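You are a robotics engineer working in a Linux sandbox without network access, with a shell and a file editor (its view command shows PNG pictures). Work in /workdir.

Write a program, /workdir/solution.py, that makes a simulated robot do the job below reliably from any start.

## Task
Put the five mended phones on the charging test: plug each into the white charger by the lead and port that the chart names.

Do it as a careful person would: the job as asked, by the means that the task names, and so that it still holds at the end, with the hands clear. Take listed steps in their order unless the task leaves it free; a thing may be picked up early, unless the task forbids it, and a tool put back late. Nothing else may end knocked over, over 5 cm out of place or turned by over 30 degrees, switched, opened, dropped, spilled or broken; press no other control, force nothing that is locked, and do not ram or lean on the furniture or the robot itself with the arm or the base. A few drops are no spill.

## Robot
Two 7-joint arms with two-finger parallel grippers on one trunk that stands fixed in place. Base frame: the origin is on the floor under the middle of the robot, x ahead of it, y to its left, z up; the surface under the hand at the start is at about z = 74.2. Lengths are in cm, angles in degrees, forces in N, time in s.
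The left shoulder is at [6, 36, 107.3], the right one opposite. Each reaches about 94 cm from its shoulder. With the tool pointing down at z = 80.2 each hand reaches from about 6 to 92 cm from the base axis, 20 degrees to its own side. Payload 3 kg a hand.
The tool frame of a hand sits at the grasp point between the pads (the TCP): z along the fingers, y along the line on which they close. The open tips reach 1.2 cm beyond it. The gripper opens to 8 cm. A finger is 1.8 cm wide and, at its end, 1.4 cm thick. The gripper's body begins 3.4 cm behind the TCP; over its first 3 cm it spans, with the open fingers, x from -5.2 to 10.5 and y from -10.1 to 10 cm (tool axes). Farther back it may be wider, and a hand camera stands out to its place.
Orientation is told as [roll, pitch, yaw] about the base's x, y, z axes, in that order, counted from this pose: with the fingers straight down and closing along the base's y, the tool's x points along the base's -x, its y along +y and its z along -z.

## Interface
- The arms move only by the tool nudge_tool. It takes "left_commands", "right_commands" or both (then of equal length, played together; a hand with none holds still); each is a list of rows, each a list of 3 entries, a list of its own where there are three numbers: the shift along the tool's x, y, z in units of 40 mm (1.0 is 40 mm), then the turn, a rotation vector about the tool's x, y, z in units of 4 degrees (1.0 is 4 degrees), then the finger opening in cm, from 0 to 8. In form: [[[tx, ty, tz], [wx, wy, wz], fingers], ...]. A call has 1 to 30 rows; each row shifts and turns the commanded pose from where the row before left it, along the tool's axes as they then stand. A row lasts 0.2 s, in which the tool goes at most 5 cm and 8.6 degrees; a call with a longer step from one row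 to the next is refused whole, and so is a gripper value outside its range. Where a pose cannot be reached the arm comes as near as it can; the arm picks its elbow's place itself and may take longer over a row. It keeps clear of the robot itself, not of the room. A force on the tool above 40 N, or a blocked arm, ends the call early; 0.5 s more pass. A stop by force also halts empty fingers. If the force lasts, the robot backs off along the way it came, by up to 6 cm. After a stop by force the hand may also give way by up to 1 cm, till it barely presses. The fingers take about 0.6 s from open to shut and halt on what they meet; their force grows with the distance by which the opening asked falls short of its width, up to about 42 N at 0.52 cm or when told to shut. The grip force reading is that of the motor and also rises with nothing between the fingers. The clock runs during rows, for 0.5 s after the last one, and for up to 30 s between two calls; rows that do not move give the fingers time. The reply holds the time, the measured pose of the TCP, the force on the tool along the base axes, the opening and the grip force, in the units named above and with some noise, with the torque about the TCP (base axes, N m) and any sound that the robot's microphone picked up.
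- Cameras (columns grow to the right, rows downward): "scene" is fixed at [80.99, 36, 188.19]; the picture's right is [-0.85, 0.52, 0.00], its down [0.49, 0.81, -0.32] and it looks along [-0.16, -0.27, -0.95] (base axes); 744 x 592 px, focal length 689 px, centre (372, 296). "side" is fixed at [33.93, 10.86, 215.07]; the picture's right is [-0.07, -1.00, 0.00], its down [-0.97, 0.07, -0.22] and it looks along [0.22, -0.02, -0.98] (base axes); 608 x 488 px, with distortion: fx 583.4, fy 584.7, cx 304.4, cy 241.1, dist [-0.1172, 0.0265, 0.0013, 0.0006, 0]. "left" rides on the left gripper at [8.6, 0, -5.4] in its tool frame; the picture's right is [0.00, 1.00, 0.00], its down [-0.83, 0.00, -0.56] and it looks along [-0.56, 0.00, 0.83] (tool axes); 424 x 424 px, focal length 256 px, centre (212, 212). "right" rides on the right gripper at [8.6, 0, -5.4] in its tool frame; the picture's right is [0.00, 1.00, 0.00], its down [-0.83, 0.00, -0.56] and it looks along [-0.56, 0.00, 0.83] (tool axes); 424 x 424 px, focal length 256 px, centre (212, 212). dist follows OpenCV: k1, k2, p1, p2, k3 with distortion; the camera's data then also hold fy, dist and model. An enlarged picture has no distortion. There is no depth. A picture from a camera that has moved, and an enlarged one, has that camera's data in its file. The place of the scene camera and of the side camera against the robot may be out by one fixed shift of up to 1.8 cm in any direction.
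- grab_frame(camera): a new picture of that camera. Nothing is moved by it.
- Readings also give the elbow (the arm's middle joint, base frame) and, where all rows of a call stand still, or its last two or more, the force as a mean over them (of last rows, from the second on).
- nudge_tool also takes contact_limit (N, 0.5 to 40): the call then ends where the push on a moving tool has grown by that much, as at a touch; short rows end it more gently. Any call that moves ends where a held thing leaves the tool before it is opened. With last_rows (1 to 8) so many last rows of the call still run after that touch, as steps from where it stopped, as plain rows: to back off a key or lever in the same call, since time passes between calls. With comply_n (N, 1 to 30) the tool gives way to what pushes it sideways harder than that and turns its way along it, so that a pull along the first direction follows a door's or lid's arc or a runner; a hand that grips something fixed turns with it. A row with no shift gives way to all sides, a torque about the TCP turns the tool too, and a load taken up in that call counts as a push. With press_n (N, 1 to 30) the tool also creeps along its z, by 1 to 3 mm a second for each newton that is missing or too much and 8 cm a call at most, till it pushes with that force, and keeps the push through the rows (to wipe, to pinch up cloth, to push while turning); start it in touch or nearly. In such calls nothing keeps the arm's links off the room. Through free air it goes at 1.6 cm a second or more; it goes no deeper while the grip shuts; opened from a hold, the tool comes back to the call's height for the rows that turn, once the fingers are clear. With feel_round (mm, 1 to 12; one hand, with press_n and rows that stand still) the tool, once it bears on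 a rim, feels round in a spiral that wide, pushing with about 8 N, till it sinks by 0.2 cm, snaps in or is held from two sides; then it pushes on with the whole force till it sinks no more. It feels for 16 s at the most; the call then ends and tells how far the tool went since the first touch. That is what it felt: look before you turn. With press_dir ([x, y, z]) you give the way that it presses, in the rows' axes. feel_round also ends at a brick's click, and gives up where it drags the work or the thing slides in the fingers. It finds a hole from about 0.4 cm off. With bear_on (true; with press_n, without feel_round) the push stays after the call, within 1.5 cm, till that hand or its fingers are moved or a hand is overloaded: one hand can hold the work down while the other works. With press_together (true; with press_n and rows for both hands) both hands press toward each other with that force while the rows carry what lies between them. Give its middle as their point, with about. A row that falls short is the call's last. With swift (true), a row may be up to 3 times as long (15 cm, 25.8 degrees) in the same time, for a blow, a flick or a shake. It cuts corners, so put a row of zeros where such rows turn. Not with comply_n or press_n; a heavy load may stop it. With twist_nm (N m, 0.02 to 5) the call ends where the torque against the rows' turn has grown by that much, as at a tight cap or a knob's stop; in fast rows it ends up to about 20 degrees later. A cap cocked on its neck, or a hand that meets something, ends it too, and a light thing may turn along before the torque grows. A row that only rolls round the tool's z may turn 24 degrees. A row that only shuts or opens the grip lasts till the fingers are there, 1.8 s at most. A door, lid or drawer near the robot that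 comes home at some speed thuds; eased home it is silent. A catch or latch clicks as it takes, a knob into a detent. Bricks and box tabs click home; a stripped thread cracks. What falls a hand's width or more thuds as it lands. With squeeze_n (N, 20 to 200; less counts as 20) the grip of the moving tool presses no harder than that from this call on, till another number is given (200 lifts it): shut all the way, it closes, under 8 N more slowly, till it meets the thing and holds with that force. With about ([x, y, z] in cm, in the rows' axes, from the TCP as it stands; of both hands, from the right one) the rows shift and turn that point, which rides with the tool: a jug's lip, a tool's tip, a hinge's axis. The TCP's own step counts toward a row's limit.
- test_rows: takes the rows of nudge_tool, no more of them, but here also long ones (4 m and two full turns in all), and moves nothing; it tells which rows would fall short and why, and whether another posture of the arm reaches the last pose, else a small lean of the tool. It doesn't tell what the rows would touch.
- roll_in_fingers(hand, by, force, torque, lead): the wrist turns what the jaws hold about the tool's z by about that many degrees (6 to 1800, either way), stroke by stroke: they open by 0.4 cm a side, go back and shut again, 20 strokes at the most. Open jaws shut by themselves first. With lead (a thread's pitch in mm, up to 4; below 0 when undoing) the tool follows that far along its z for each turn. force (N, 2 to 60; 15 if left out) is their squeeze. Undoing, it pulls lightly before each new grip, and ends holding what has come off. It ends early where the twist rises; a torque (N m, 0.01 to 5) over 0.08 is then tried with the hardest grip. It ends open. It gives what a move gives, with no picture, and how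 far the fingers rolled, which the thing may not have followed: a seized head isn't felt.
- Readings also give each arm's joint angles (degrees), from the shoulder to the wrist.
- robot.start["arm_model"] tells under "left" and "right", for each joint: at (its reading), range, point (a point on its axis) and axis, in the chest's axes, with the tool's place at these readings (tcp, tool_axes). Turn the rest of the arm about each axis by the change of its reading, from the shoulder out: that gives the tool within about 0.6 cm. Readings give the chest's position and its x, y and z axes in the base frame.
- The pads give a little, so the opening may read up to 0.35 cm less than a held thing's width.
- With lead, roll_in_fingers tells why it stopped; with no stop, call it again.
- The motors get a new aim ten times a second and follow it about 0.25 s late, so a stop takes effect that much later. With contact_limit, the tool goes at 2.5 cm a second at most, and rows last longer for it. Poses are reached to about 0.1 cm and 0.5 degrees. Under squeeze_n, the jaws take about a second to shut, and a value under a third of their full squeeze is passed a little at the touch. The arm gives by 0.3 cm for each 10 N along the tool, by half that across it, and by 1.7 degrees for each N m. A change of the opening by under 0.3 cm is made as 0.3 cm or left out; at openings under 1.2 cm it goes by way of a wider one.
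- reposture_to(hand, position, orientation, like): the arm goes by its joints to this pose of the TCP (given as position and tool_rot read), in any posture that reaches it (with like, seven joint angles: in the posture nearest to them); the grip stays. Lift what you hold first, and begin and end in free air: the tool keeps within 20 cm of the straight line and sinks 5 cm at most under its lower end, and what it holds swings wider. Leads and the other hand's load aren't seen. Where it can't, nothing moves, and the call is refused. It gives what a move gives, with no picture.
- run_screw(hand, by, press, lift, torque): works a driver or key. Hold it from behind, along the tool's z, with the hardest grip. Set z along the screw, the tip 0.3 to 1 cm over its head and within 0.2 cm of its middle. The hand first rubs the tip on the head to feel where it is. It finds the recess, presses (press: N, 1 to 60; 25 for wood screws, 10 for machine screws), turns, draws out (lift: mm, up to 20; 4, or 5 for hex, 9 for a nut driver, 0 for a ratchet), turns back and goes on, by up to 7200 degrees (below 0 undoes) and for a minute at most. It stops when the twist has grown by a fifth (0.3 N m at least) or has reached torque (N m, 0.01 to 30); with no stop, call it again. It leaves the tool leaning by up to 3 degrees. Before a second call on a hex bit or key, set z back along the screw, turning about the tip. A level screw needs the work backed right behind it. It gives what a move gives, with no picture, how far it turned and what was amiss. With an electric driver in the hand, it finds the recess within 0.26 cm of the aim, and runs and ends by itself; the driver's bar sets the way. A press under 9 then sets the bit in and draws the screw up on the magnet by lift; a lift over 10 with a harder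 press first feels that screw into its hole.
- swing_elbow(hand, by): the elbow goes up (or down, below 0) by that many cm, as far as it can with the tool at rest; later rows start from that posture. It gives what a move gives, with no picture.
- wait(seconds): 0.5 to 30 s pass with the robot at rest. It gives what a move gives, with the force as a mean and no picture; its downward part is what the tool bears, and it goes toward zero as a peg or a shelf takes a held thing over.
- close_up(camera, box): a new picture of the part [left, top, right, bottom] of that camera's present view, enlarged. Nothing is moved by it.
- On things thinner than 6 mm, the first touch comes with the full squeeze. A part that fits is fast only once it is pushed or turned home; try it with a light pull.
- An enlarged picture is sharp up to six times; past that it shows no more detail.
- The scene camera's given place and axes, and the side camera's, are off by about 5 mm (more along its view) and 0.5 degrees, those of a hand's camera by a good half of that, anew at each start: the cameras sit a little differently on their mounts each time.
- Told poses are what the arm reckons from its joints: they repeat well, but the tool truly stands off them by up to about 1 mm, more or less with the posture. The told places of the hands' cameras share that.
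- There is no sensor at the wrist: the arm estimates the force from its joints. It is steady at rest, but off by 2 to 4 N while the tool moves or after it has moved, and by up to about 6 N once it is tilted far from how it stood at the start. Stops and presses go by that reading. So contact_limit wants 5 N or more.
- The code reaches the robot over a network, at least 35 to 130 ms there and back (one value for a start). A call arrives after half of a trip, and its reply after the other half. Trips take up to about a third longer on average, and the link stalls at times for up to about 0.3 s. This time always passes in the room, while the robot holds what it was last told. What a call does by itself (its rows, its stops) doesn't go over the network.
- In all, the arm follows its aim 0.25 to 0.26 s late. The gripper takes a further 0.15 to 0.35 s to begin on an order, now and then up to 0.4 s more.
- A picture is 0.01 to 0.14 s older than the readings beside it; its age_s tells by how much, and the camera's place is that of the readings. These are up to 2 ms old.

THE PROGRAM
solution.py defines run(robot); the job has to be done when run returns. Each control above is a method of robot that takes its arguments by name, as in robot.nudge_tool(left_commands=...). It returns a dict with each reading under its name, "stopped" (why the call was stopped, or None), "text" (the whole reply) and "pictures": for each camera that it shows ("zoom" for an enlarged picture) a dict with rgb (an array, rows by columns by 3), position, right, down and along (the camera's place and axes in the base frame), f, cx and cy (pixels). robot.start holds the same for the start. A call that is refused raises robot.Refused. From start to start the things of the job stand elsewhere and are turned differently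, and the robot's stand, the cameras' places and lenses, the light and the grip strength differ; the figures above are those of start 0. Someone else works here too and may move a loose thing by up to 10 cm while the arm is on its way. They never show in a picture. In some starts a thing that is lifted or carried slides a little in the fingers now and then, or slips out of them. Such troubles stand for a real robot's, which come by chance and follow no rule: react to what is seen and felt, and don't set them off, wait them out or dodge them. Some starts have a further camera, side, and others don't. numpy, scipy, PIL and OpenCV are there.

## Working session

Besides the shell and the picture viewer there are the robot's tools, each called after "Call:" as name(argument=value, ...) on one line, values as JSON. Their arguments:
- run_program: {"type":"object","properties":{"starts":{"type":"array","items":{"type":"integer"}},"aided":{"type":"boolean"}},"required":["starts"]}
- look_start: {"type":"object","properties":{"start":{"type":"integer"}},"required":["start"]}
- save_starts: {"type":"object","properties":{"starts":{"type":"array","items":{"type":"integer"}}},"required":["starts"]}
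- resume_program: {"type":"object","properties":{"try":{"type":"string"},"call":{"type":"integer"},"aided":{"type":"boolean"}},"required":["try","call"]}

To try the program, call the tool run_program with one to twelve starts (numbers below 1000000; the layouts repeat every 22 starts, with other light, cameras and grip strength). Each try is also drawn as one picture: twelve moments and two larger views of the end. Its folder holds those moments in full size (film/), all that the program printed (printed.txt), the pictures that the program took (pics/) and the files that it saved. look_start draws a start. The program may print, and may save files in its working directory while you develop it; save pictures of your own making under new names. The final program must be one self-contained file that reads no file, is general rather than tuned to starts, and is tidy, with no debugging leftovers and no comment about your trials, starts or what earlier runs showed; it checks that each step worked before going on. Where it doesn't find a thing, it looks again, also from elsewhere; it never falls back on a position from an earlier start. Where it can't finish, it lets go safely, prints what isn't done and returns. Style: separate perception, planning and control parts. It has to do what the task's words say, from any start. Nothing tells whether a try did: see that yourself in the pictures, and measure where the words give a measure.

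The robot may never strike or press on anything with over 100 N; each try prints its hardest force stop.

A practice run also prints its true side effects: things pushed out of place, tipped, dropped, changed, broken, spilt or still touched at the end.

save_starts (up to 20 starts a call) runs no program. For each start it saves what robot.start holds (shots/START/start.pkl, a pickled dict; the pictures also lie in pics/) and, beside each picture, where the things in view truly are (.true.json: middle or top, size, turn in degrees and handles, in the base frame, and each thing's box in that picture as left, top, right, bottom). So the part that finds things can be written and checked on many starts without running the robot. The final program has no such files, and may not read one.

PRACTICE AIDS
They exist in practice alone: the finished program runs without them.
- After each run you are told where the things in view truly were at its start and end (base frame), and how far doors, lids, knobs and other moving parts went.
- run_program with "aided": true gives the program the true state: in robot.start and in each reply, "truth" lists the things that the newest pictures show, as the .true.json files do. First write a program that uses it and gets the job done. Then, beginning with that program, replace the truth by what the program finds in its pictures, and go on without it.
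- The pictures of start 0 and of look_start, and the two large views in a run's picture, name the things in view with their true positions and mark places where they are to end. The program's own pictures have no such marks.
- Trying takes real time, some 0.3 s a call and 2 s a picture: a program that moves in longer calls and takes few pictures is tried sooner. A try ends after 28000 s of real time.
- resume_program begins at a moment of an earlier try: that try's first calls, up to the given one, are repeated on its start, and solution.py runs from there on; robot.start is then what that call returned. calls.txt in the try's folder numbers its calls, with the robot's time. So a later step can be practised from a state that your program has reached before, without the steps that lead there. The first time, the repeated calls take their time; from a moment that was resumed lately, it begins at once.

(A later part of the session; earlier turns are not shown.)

```bash
cd /workdir && ls && wc -l src/* && cat src/a_head.py src/e_close.py
```

```text
dev
pics
runs
shots
solution.py
src
src_020
src_024
src_025
src_033
src_037
src_040
src_041
src_046
start0
v
  140 src/a_head.py
  134 src/b_view.py
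  211 src/c_station.py
  309 src/d_leads.py
   98 src/e_close.py
  581 src/f_plan.py
  581 src/g_control.py
 2054 total
"""Plug the five mended phones into the test charger as the chart says.

The program reads the chart, puts the large plug of every lead into its port of the
charger and then the other plug into its phone, and checks all ten at the end.  A plug
that the hand cannot get at is first laid somewhere better.

Lengths are in cm, angles in degrees, and places are in the base frame.
"""
import re
from dataclasses import dataclass, field, replace
from functools import cached_property
from itertools import combinations, product

import cv2
import numpy as np
from scipy import optimize
from scipy.spatial import cKDTree
from scipy.spatial.transform import Rotation

HANDS = ("left", "right")
LEADS = 5

# Sizes of the equipment.
MAT_Z = 74.2
MAT_THICKNESS = 0.2
CORD_THICKNESS = 0.35
CORD_LENGTH = 30.0
CORD_STEP = 0.5
STRAIN_RELIEF = 1.0
PHONE_TOP = MAT_Z + 6.3
CHARGER_TOP = MAT_Z + 4.1
PHONE_THICKNESS = 0.9

# Outlines, measured from the phones' front ends: far side, near side, half the length.
RACK = (-16.0, 0.2, 19.6)
CHARGER = (1.4, 5.7, 9.3)
CHARGER_FEET = (2.0, 5.0, 11.7)
MAT_EDGE = 22.0
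LEFT_WALL = 55.0


@dataclass(frozen=True)
class PlugKind:
    """The moulded body of a plug, the metal that stands out of it, the push it takes (N), and its ports."""
    name: str
    length: float
    width: float
    height: float
    metal: float
    push: float
    port_z: float
    ports: tuple

    @property
    def shapes(self):
        """How such a plug may lie: flat, and on its edge too if it is narrow."""
        on_edge = replace(self, width=self.height, height=self.width)
        return (self, on_edge) if self.width < 2 * self.height else (self,)


LARGE = PlugKind("large", 2.4, 1.6, 0.8, 0.9, 24.0, MAT_Z + 2.2, ((1.32, 0.56),))
SMALL = PlugKind("small", 2.1, 1.2, 0.7, 0.65, 21.0, MAT_Z + 5.85, ((0.82, 0.29), (0.95, 0.355)))
KINDS = (LARGE, SMALL)


def other_end(kind):
    return SMALL if kind is LARGE else LARGE


def from_large(kind, length):
    """A length of cord from the plug of that kind, counted from the large one."""
    return length if kind is LARGE else CORD_LENGTH - length


class Trouble(Exception):
    """A step did not work out."""


def heading_vector(heading):
    """The level unit vector, or vectors, with that heading."""
    angle = np.radians(heading)
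    return np.stack([np.cos(angle), np.sin(angle)], axis=-1)


def heading_of(vector):
    return float(np.degrees(np.arctan2(vector[1], vector[0])))


def wrap(angle):
    return (angle + 180.0) % 360.0 - 180.0


def ramp(value, low, high):
    """Rises from 0 at low to 1 at high."""
    return np.clip((value - low) / (high - low), 0, 1)


def lift(xy, z):
    """Points of the plane, put at a height."""
    xy = np.asarray(xy, float)[..., :2]
    return np.concatenate([xy, np.broadcast_to(z, xy.shape[:-1])[..., None]], axis=-1)


def placed(local, xy, heading):
    """Level (ahead, left) offsets, set down at places with headings: places by offsets by 2."""
    ahead, left = (heading_vector(heading + turn)[..., None, :] for turn in (0, 90))
    return np.asarray(xy)[..., None, :2] + local[:, :1] * ahead + local[:, 1:2] * left


def tool_axes(pitch, yaw, roll=0.0):
    """The tool's x, y and z, as columns; the roll is about the level line that the yaw points along."""
    turn = Rotation.from_euler("yxz", [pitch, roll, yaw], degrees=True)
    return turn.as_matrix() @ np.diag([-1.0, 1.0, -1.0])


def grid(*ranges):
    """All combinations of the given values, one to a row."""
    return np.stack(np.meshgrid(*ranges, indexing="ij"), axis=-1).reshape(-1, len(ranges))


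def span(half, step):
    count = int(round(half / step))
    return np.arange(-count, count + 1) * step


def distances(points, others):
    """How far each point is from the nearest of the others; endless if there are none."""
    return cKDTree(others).query(points)[0]


def climb(score, start, stages):
    """Search ever finer grids round the best point; a stage lists (half, step) per axis."""
    best, value = np.asarray(start, float), -np.inf
    for stage in stages:
        trials = best + grid(*(span(half, step) for half, step in stage))
        values = score(trials)
        best, value = trials[np.argmax(values)], float(np.max(values))
    return best, value


def port_outline(size, gap):
    """Pairs of points just inside and outside of a port's opening, as (left, up)."""
    wide, high = np.array(size) / 2
    pairs = []
    for side in (-1, 1):
        pairs += [((c, side * (high - gap)), (c, side * (high + gap)))
                  for c in np.linspace(-0.85, 0.85, 8) * wide]
        pairs += [((side * (wide - gap), h), (side * (wide + gap), h))
                  for h in np.linspace(-0.6, 0.6, 5) * high]
    return np.array(pairs).transpose(1, 0, 2)


def fit_port(views, kind, near, heading):
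    """The middle of a port, and the fit in the poorest view; its distance needs two views."""
    depth = len(views) > 1
    walls = [log_grey(view.smooth) + 1.5 * np.abs(view.colour) for view in views]
    axes = Rotation.from_euler("z", heading, degrees=True).as_matrix().T
    sight = (near - views[0].position) @ axes.T
    ways = np.array([sight / sight[0] @ axes, axes[1], axes[2]])

    def match(size, gap):
        inside, outside = port_outline(size, gap) @ axes[1:]

        def score(shifts):
            middles = (near + shifts @ ways)[:, None]
            return np.array([np.tanh(3 * (sample(wall, view.pixels(middles + outside))
                                          - sample(wall, view.pixels(middles + inside)))).mean(axis=1)
                             for view, wall in zip(views, walls)])
        return score

    fits = []
    for size in kind.ports:
        rough, fine = match(size, 0.09), match(size, 0.035)
        shift, _ = climb(lambda s: rough(s).sum(axis=0), np.zeros(3),
                         [[(2.0 * depth, 0.25), (0.8, 0.08), (0.72, 0.08)]])
        shift, _ = climb(lambda s: fine(s).sum(axis=0), shift,
                         [[(0.4 * depth, 0.05), (0.1, 0.02), (0.1, 0.02)], [(0, 1), (0.02, 0.01), (0.02, 0.01)]])
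        fits.append((near + shift @ ways, fine(shift[None]).min()))
    return max(fits, key=lambda fit: fit[1])


def fit_held_plug(views, kind, usual, level):
    """The middle of the plug between the fingers, the pitch and roll that would level it, and the fit.

    The views are in the tool's frame, with different things behind the plug, so that only its
    own edges show in all of them. usual is its expected middle; level has its expected axes as rows.
    """
    long, wide, high = kind.length / 2, kind.width / 2, kind.height / 2
    beside_cord = np.outer([-1, 1], np.linspace(0.34, wide - 0.18, 4)).ravel()
    flanks = np.repeat([-wide, wide], 4)
    edges = np.array([np.column_stack(np.broadcast_arrays(*edge)) for edge in (
        (long - 0.05, np.linspace(0.25 - wide, wide - 0.25, 8), high),
        (-long, beside_cord, high - 0.03), (-long, beside_cord, -high),
        (-long, flanks, np.tile(np.linspace(0.18 - high, high - 0.18, 4), 2)))])
    across = np.zeros(edges.shape)
    across[:3, :, 2], across[3, :, 1] = 0.028, 0.028
    sight = (usual - views[0].position) @ level.T * (1, 0, 1)
    sight /= np.linalg.norm(sight)
    ways = np.array([sight, (-sight[2], 0, sight[0]), (0, 1, 0)])
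    images = [np.log(blur(view.rgb, 1.5) + 0.08) for view in views]

    def sharpness(poses):
        turns = Rotation.from_euler("yx", poses[:, 3:], degrees=True).as_matrix()[:, None]
        sides = [usual + ((poses[:, :3] @ ways)[:, None, None] + (edges + gap) @ turns) @ level
                 for gap in (across, -across)]
        steps = [np.abs(np.subtract(*(sample(image, view.pixels(side)) for side in sides))).sum(axis=-1)
                 for view, image in zip(views, images)]
        return np.tanh(5 * np.min(steps, axis=0)).mean(axis=2)

    def merit(poses):
        unusual = np.sum((poses / (0.3, 0.5, 0.3, 9, 12)) ** 2, axis=1)
        return sharpness(poses) @ (0.3, 0.25, 0.3, 0.15) - 0.07 * np.sqrt(1 + 4 * unusual)

    stages = [[(0.75, 0.25), (0.81, 0.03), (0, 1), (27, 1.5), (0, 1)],
              [(0.2, 0.05), (0.03, 0.01), (0.12, 0.03), (1.5, 0.5), (4, 2)]]
    fits = []
    for roll in sorted(span(28, 7), key=abs):
        fits.append(climb(merit, [0, 0, 0, 0, roll], stages))
        if fits[0][1] > 0.8:
            break
    pose, _ = max(fits, key=lambda fit: fit[1])
    return usual + pose[:2] @ ways[:2] @ level, pose[3:], sharpness(pose[None])[0, :3].mean()


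def find_gap(view, station, lead, kind):
    """The plug at a port and how far it stands out, or draws its phone out; None if no plug shows there."""
    port, ahead = lead.plugged[kind], heading_vector(station.heading)
    face, drawn = port[:2], -np.inf
    if kind is SMALL:
        face = find_phone_front(view, station.phones[lead.phone].colour, face, station.heading)
        if face is None:
            return None
        drawn = station.local(face)[0] - 0.8
    plug = fit_plug(Tinted(view, lead.colour), kind, face - (kind.length / 2 + 0.2) * ahead,
                    port[2] - kind.height / 2, 0.55, station.heading, 0)
    return (plug, max((face - plug.xy) @ ahead - kind.length / 2, drawn)) if plug.score > 0.35 else None
```

```bash
cd /workdir && cat dev/h2.py && cat dev/h3.py && cat dev/wrap.py && cat dev/build.sh dev/ed.py dev/mkres.py
```

```text
__name__='x'
exec(open('/workdir/dev/h1.py').read())
def fit_held_plug(views, kind, usual, level):
    long, wide, high = kind.length / 2, kind.width / 2, kind.height / 2
    beside_cord = np.outer([-1, 1], np.linspace(0.34, wide - 0.18, 4)).ravel()
    flanks = np.repeat([-wide, wide], 4)
    edges = np.array([np.column_stack(np.broadcast_arrays(*edge)) for edge in (
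        (long - 0.05, np.linspace(0.25 - wide, wide - 0.25, 8), high),
        (-long, beside_cord, high - 0.03), (-long, beside_cord, -high),
        (-long, flanks, np.tile(np.linspace(0.18 - high, high - 0.18, 4), 2)))])
    across = np.zeros(edges.shape)
    across[:3, :, 2], across[3, :, 1] = 1, 1
    top = grid(np.linspace(0.45 - long, long - 0.4, 9), np.array([-0.4, 0, 0.4]) * wide, [high])
    sight = (usual - views[0].position) @ level.T * (1, 0, 1)
    sight /= np.linalg.norm(sight)
    ways = np.array([sight, (-sight[2], 0, sight[0]), (0, 1, 0)])
    images = [np.log(blur(view.rgb, 1.5) + 0.08) for view in views]
    lines = [cv2.dilate(ramp(cv2.morphologyEx(image, cv2.MORPH_GRADIENT, disc(5)).sum(axis=-1), LO, HI), disc(9)) for image in images]

    def posed(points, poses):
        turns = Rotation.from_euler("yx", poses[:, 3:], degrees=True).as_matrix()
        return usual + ((poses[:, :3] @ ways)[:, None] + points.reshape(-1, 3) @ turns) @ level

    def steps(poses, gap):
        sides = [posed(edges + side * gap * across, poses) for side in (-1, 1)]
        return np.array([np.abs(np.subtract(*(sample(image, view.pixels(side)) for side in sides))).sum(axis=-1)
                         for view, image in zip(views, images)]).reshape(len(views), -1, 4, 8)

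    def sharpness(poses):
        return np.tanh(5 * np.maximum(steps(poses, 0.028).min(axis=0) - FL, 0)).mean(axis=2)

    def clutter(poses):
        face = posed(top, poses)
        return ramp(poses[:, 3], -14, -5) * np.max([sample(image, view.pixels(face)).mean(axis=1) for view, image in zip(views, lines)], axis=0)

    def merit(poses):
        unusual = np.sum((poses / (0.3, 0.5, 0.3, 9, 25)) ** 2, axis=1)
        outline = np.tanh(G * steps(poses, 0.09).max(axis=0)).mean(axis=2) @ (0.35, 0, 0.45, 0.2)
        return sharpness(poses) @ (0.3, 0.25, 0.3, 0.15) + WO * outline - WC * clutter(poses) - PR * np.sqrt(1 + 4 * unusual)

    stages = [[(1.0, 0.25), (0.72, 0.04), (0, 1), (32, 2), (0, 1)],
              [(0.2, 0.1), (0.04, 0.02), (0.12, 0.03), (2, 1), (4, 2)],
              [(0.1, 0.05), (0.02, 0.01), (0.02, 0.02), (1, 0.5), (2, 2)]]
    fits = []
    for roll in sorted(span(42, 7), key=abs):
        fits.append(climb(merit, [0, 0, 0, 0, roll], stages))
        if fits[0][1] > EX:
            break
    pose, m = max(fits, key=lambda fit: fit[1])
    return usual + pose[:2] @ ways[:2] @ level, pose[3:], sharpness(pose[None])[0, :3].mean(), clutter(pose[None])[0], m
LO,HI,WC,FL,G,WO,PR,EX=.2,.45,1.0,.05,1.2,.6,.05,1.2
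if sys.argv[1]=='all':
    res={}
    for k,o in list(H.items())[int(sys.argv[2])::2]:
        kind,views,usual=setup(o); t=time.time(); m,(p,r),s,c,me=fit_held_plug(views,kind,usual,level)
        res[k]=(*((m-usual)@level.T)[::2],p,r,s,c,me,time.time()-t)
    pickle.dump(res,open(f'/tmp/h{sys.argv[2]}.pkl','wb'))
else:
    ims=[]
    for a in sys.argv[1:]:
        r,n=a.split(':'); o=H[r[:3]+'_start'+r[4:],int(n)]; kind,views,usual=setup(o)
        m,(p,ro),s,c,me=fit_held_plug(views,kind,usual,level); print(a,views[0].rgb.shape,((m-usual)@level.T)[::2].round(2),p,ro,'s %.2f c %.2f m %.2f'%(s,c,me),o['true'])
        ims+=[draw(views[-1],kind,m,p,ro,f'{a} {p:.0f} {ro:.0f} {s:.2f}')]
    sheet(ims,6,266)
import pickle,numpy as np
H={(o['run'],o['n']):o for o in pickle.load(open('/workdir/dev/held.pkl','rb'))}
R={**pickle.load(open('/tmp/h0.pkl','rb')),**pickle.load(open('/tmp/h1.pkl','rb'))}
D=[];print('time',np.mean([r[-1] for r in R.values()]))
for k,r in sorted(R.items()):
    o=H[k]; half={'large':2.1,'small':1.7}[o['kind']]
    tip=lambda a,u,p:u+half*np.sin(np.radians(p))
    dt=tip(*r[:3])-tip(*o['old'][:3]); ok='s' in o['seat'].split('pushes')[-1]
    if abs(dt)>.07 or r[4]-r[5]<.6 or abs(r[3]-o['old'][3])>5: print(k[0][:3]+'_'+k[0][9:],k[1],o['kind'][0],'new',np.round(r[:7],2).tolist(),'old',o['old'][:4],'dtip %.2f'%dt,'snap' if ok else '')
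    else: D.append((dt,r[0]-o['old'][0],r[2]-o['old'][2],r[4]-r[5],r[6]))
D=np.array(D); print(len(D),D.mean(0).round(3),D.std(0).round(3),np.percentile(D[:,3],[0,2,5,10,50]).round(2),np.percentile(D[:,4],[0,5,10,20,50]).round(2))


# ---- dev wrapper
import pickle as _pk, time as _tm, traceback as _tb
_LOG=open('log.txt','w'); _N=[0]; _T={}; _JOB=[None]; _CALL=[0]; _ELB=[99]
_NAMES={'green':131,'red':1,'yellow':49,'blue':-137}
def _nm(c):
    c=chroma(c)
    return 'white' if abs(c)<.2 else min(_NAMES,key=lambda n:abs(wrap(np.degrees(np.angle(c))-_NAMES[n])))
def _log(*a):
    j=_JOB[0]; _LOG.write(f"[{_CALL[0]} {j.arms.state['t'] if j else 0:.0f}s] "+' '.join(str(np.round(x,2).tolist()) if isinstance(x,(np.ndarray,np.floating,float)) else str(x) for x in a)+'\n'); _LOG.flush()
def _pack(v):
    k=max(float(v.rgb.max()),1e-3)
    return dict(png=cv2.imencode('.png',np.round(np.clip(v.rgb/k,0,1)*255).astype(np.uint8),[cv2.IMWRITE_PNG_COMPRESSION,1])[1],k=k,position=v.position,axes=v.axes,focal=v.focal,centre=v.centre)
def _dump(tag,views,**k):
    _N[0]+=1; j=_JOB[0]
    st=j.station and dict(origin=j.station.origin,heading=j.station.heading,phones=[(p.front,p.colour) for p in j.station.phones])
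    _pk.dump(dict(k,views=[_pack(v) for v in views],truth=dict(_T),station=st,hand=j.arms.hand,state={a:b for a,b in j.arms.state.items() if a not in('pictures','truth')},call=_CALL[0],
        leads=[(l.colour,l.phone,l.socket,{q.name:p for q,p in l.plugged.items()}) for l in j.leads]),open(f'd{_N[0]:03d}_{tag}.pkl','wb'))
    return f'd{_N[0]:03d}'
def _true(name,kind,near=0):
    for n,t in _T.items():
        if name in n and 'plug' in n and ('large' in n)==(kind is LARGE) and t['_call']>=_CALL[0]-1:
            h=t['yaw']+90
            if near is not None and abs(wrap(h-near))>100: h+=180
            return np.array(t['centre'])-lift(kind.metal/2*heading_vector(h),0),h,t['tilt']
class _Robot:
    def __init__(s,r): s.r=r; s.start=r.start; s.Refused=r.Refused
    def __getattr__(s,n):
        f=getattr(s.r,n)
        def g(**k):
            r=f(**k); _CALL[0]+=1
            for t in r.get('truth') or []: _T[t['name']]=dict(t,_call=_CALL[0])
            if _JOB[0] and 'left_elbow' in r: _ELB[0]=min(_ELB[0],_JOB[0].reach.wall-r['left_elbow'][1]) if _JOB[0].station else 99
            if n=='nudge_tool':
                h=_JOB[0].arms.hand
                ex=[l[:230] for l in r['text'].split('\n') if not l.startswith(('left_','right_','t:','chest')) and 'joints allow' not in l and l.strip() and not l.startswith(('stops so far','hardest press'))]
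                ex=[l.replace('the commanded pose is now the measured one','').replace("the commanded pose now lies on the row's line, as far along as the tool got",'').replace('the force on the tool changed by as much as was asked','contact').replace('it sank and bears again, or is held from two sides','sank').replace('tool went since the first touch','went') for l in ex]
                if k.get('contact_limit')==7 and len(ex)==1 and 'contact' in ex[0]: ex=[]
                o={a:b for a,b in k.items() if 'commands' not in a and a!='press_dir'}
                if k.get('contact_limit',0)>15: ex=[l for l in ex if 'contact' not in l and l!='heard: snap']
                if ex: _log('   .',h[0],o,r[h+'_position'],r[h+'_tool_rot'],'F',r[h+'_force'],r[h+'_opening'],ex)
            return r
        return g
_T0=Tinted.__init__
def _ti(s,view,colour): _T0(s,view,colour); s.name=_nm(colour); s.colour=colour
Tinted.__init__=_ti
_S0=Scene.__init__
def _sc(s,view,station,leads):
    t=_tm.process_time(); _S0(s,view,station,leads)
    o=[]
    for l in leads:
        for k in KINDS:
            if k in l.plugged: continue
            p=s.plugs.get((l,k)); tr=[t for n,t in _T.items() if _nm(l.colour) in n and 'plug' in n and ('large' in n)==(k is LARGE) and t['_call']>=_CALL[0]-10]
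            e=''
            if p and tr:
                d=np.linalg.norm(p.ahead(k.metal/2)-tr[0]['centre'][:2]); a=abs(wrap(2*(p.heading-tr[0]['yaw']-90)))/2
                if d>.7 or a>10: e=f' !ERR {d:.1f} {a:.0f}'
            if not p and tr: e=f" !true {station.local(tr[0]['centre']).round(1)} z{tr[0]['centre'][2]} t{tr[0]['tilt']}"
            o.append(f"{_nm(l.colour)[0]}{k.name[0].upper()}"+(f"({station.local(p.xy)[0]:.0f},{station.local(p.xy)[1]:.0f},{p.heading:.0f}|{p.score:.2f})" if p else '(-)')+e)
    _log('SCENE',_dump('scene',[view]),' '.join(o),f'cpu{_tm.process_time()-t:.1f}')
Scene.__init__=_sc
_C0=Job.carry_out; _STEP=[None]
def _co(s,step):
    _STEP[0]=step
    _log('STEP',_nm(step.lead.colour),step.kind.name,step.hand,'cost',float(step.cost),'cord',step.by_cord,'at',s.station.local(step.xy),'pitch/turn/head',step.grip.pitch,step.grip.turn,round(wrap(step.heading)),'goal',step.goal and (s.station.local(step.goal.position).round(1).tolist(),round(wrap(step.goal.yaw-step.grip.turn))),'way',[(s.station.local(p.position).round().tolist(),round(wrap(p.yaw-step.grip.turn))) for p in step.way])
    try: _C0(s,step)
    except Trouble as e: _log('TROUBLE',e); raise
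Job.carry_out=_co
_A0=Job.aim
def _aim(s,step):
    c0=s.eyes.close; V=[]
    s.eyes.close=lambda *a:(V.append(c0(*a)),V[-1])[1]
    try: g=_A0(s,step)
    finally:
        del s.eyes.close
        if V: d=_dump('aim',V,colour=step.lead.colour,kind=step.kind.name,xy=step.xy,heading=step.heading,by_cord=step.by_cord)
    t=_true(_nm(step.lead.colour),step.kind,step.heading)
    if t and not step.by_cord:
        t=(t[0],t[1],t[2]); q=step.grip.pose(t[0][:2],t[1]); _log('  aim',d,'err',((g.position-q.position)@tool_axes(0,t[1]+180))[:2],round(wrap(g.yaw-t[1])),'z',t[0][2],'tilt',t[2])
    else: _log('  aim',d)
    return g
Job.aim=_aim
_D0=Arms.sink
def _td(s,pose):
    r=_D0(s,pose)
    if abs(r)>.06: _log('  sink',float(r))
    return r
Arms.sink=_td
_TO=Planner.unkinking
def _to(s,step):
    r=_TO(s,step); _log('STEP UNKINK',r and (s.station.local(r.goal.position).round(1).tolist(),round(wrap(r.goal.yaw-r.grip.turn)),round(float(r.cost-step.cost),1))); return r
Planner.unkinking=_to
_RP=Arms.reposture
def _rp(s,target,onward):
    p=s.pose(); want=s.reach.best_posture(s.hand,s.reading('joint angles'),[target,*onward]); r=_RP(s,target,onward); q=np.array(s.reading('joint angles')); t=s.foresee(list(onward))
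    ex=[l[:150] for l in s.state['text'].split('\n') if 'leant' in l or 'heard' in l]; st=float(s.reach.strain(s.hand,t)[0])
    if not r or np.linalg.norm(p.position-target.position)<.1 or np.abs(q-want).max()>8 or st>3 or ex or s.state['stopped']: _log('  swing',r,s.hand,target.position.round(),round(target.yaw),q.round(),'off',round(np.abs(q-want).max()),'strain',st,'room',float(s.reach.wall_room(s.hand,t)[0]),ex,s.state['stopped'] or '')
    return r
Arms.reposture=_rp
_G0=Arms.grip
def _gr(s,o):
    r=_G0(s,o)
    if o==0 and s.pose().position[2]<90: _log('  grip',r,s.reading('grip_force'))
    return r
Arms.grip=_gr
_P0=fit_port
def fit_port(views,kind,near,heading):
    r=_P0(views,kind,near,heading); _log('  port',_dump('port',views,kind=kind.name,near=near,heading=heading),r[0],'moved' if len(views)>1 else 'sight',r[0]-near,'score',round(float(r[1]),2)); return r
_H0=fit_held_plug
def fit_held_plug(views,kind,usual,level):
    r=_H0(views,kind,usual,level); st=_STEP[0]; t=_true(_nm(st.lead.colour),kind); p=_JOB[0].arms.pose()
    _log('  held',_dump('held',views,colour=st.lead.colour,kind=kind.name),((r[0]-usual)@level.T)[::2],'up',r[1][0],'roll',r[1][1],'score',float(r[2]),*(('true',(t[0]-p.position-p.axes@usual)[::2],'up',t[2]-90) if t else ())); return r
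_F0=find_gap
def find_gap(view,station,lead,kind):
    r=_F0(view,station,lead,kind); t=_true(_nm(lead.colour),kind)
    _log('  gap',_dump('gap',[view],colour=lead.colour,kind=kind.name),_nm(lead.colour),kind.name,r and (round(float(r[1]),2),round(r[0].score,2)),*(('true',t[0]+[kind.length/2,0,0],'port',lead.plugged[kind]) if t else ())); return r
_J0=Job.__init__
def _ji(s,robot): _J0(s,robot); _JOB[0]=s
Job.__init__=_ji
_R0=Job.read_orders
def _ro(s):
    s.leads=_R0(s); _log('ORDERS',s.station.origin,s.station.heading,s.station.local([p.front for p in s.station.phones])[:,0],[(_nm(l.colour),int(l.phone),s.station.local(l.socket).round(1).tolist()) for l in s.leads],'cam',[((s.eyes.places[h]-CAMERA_PLACE)@CAMERA_AXES.T).round(2).tolist() for h in HANDS]); return s.leads
Job.read_orders=_ro
_S1=Job.seat
_PU=Arms.push; _PS=[]
def _pu(s,target,force):
    r=_PU(s,target,force); _PS.append(f"{r:.2f}"+'s'*('snap' in s.heard)+'~'*(not s.state['stopped'])); return r
Arms.push=_pu
_DH=Job.drive_home
def _dh(s,force):
    _PS.clear(); _DH(s,force); _log('  home',' '.join(_PS),s.arms.pose().position)
Job.drive_home=_dh
def _se(s,kind,seated,aims):
    _PS.clear(); r=_S1(s,kind,seated,aims); _log('  seat',r,'off',s.arms.pose().position-seated.position,'pushes',' '.join(_PS)); return r
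Job.seat=_se
_SK=Job.sticks
def _sk(s,kind,port):
    r=_SK(s,kind,port); _log('STEP STICKS',r); return r
Job.sticks=_sk
_L0=Job.let_go
_TR=[0]
def _lg(s):
    _L0(s); _TR[0]+=1
    if _TR[0]==9: _log('DEV ABORT'); raise Trouble('dev abort')
Job.let_go=_lg
_PH=Job.push_home
def _ph(s,lead,plug): _log('PUSH_HOME',_nm(lead.colour),plug.kind.name); _STEP[0]=Step(0,lead,*[None]*5); _PH(s,lead,plug)
Job.push_home=_ph
Job.ROUNDS=34
_run0=run
def run(robot):
    t=_tm.time()
    try: _run0(_Robot(robot))
    except Exception:
        _log('CRASH',_tb.format_exc()); print(_tb.format_exc()[-700:])
    _log('END real',round(_tm.time()-t),'cpu',round(_tm.process_time()),'elbow',round(_ELB[0],1))
#!/bin/bash
# build.sh [dev]
cd /workdir; cat src/[a-z]_*.py > solution.py
[ "$1" = dev ] && cat dev/wrap.py >> solution.py
python -c "import ast;ast.parse(open('solution.py').read())" && python -m pyflakes solution.py 2>/dev/null | head; wc -l solution.py
def sub(path,old,new):
    s=open(path).read(); assert s.count(old)==1,(path,old,s.count(old)); open(path,'w').write(s.replace(old,new))
def between(path,a,b,new):
    s=open(path).read(); assert s.count(a)==1,(a,s.count(a)); i=s.index(a); j=s.index(b,i); open(path,'w').write(s[:i]+new+s[j:])
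A,B,C,D,E,F,G=['/workdir/src/'+n+'.py' for n in 'a_head b_view c_station d_leads e_close f_plan g_control'.split()]; W='/workdir/dev/wrap.py'
# mkres.py RUN n [rounds] : append a resume hack to solution.py (after build.sh dev)
import sys,glob,pickle,base64,numpy as np
run,n=sys.argv[1],int(sys.argv[2])
d=pickle.load(open(glob.glob(f'/workdir/runs/{run}/d{n:03d}_*.pkl')[0],'rb'))
s=pickle.load(open(sorted(glob.glob('/workdir/shots/*/start.pkl'))[0],'rb'))
blob=dict(station=d['station'],leads=d['leads'],hand=d['hand'],model=s['arm_model'])
open('/workdir/solution.py','a').write(f'''
import base64 as _b64
_RS=_pk.loads(_b64.b64decode({base64.b64encode(pickle.dumps(blob))!r}))
_run1=run
def run(robot):
    st=dict(robot.wait(seconds=.5)); st['arm_model']=_RS['model']; st['pictures']={{h:robot.grab_frame(camera=h)['pictures'][h] for h in HANDS}}
    class R:
        start=st; Refused=robot.Refused
        def __getattr__(s,n): return getattr(robot,n)
    s=_RS['station']
    Job.find_phones=lambda j: Station(s['origin'],s['heading'],[Phone(*p) for p in s['phones']])
    Job.read_orders=lambda j: [Lead(c,p,s,{{(LARGE if k=='large' else SMALL):v for k,v in pl.items()}}) for c,p,s,pl in _RS['leads']]
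    j0=Job.__init__
    def ji(j,r): j0(j,r); j.arms.hand=_RS['hand']
    Job.__init__=ji; Job.ROUNDS={sys.argv[3] if sys.argv[3:] else 12}
    _run1(R())
''')
print('call',d['call'])
```

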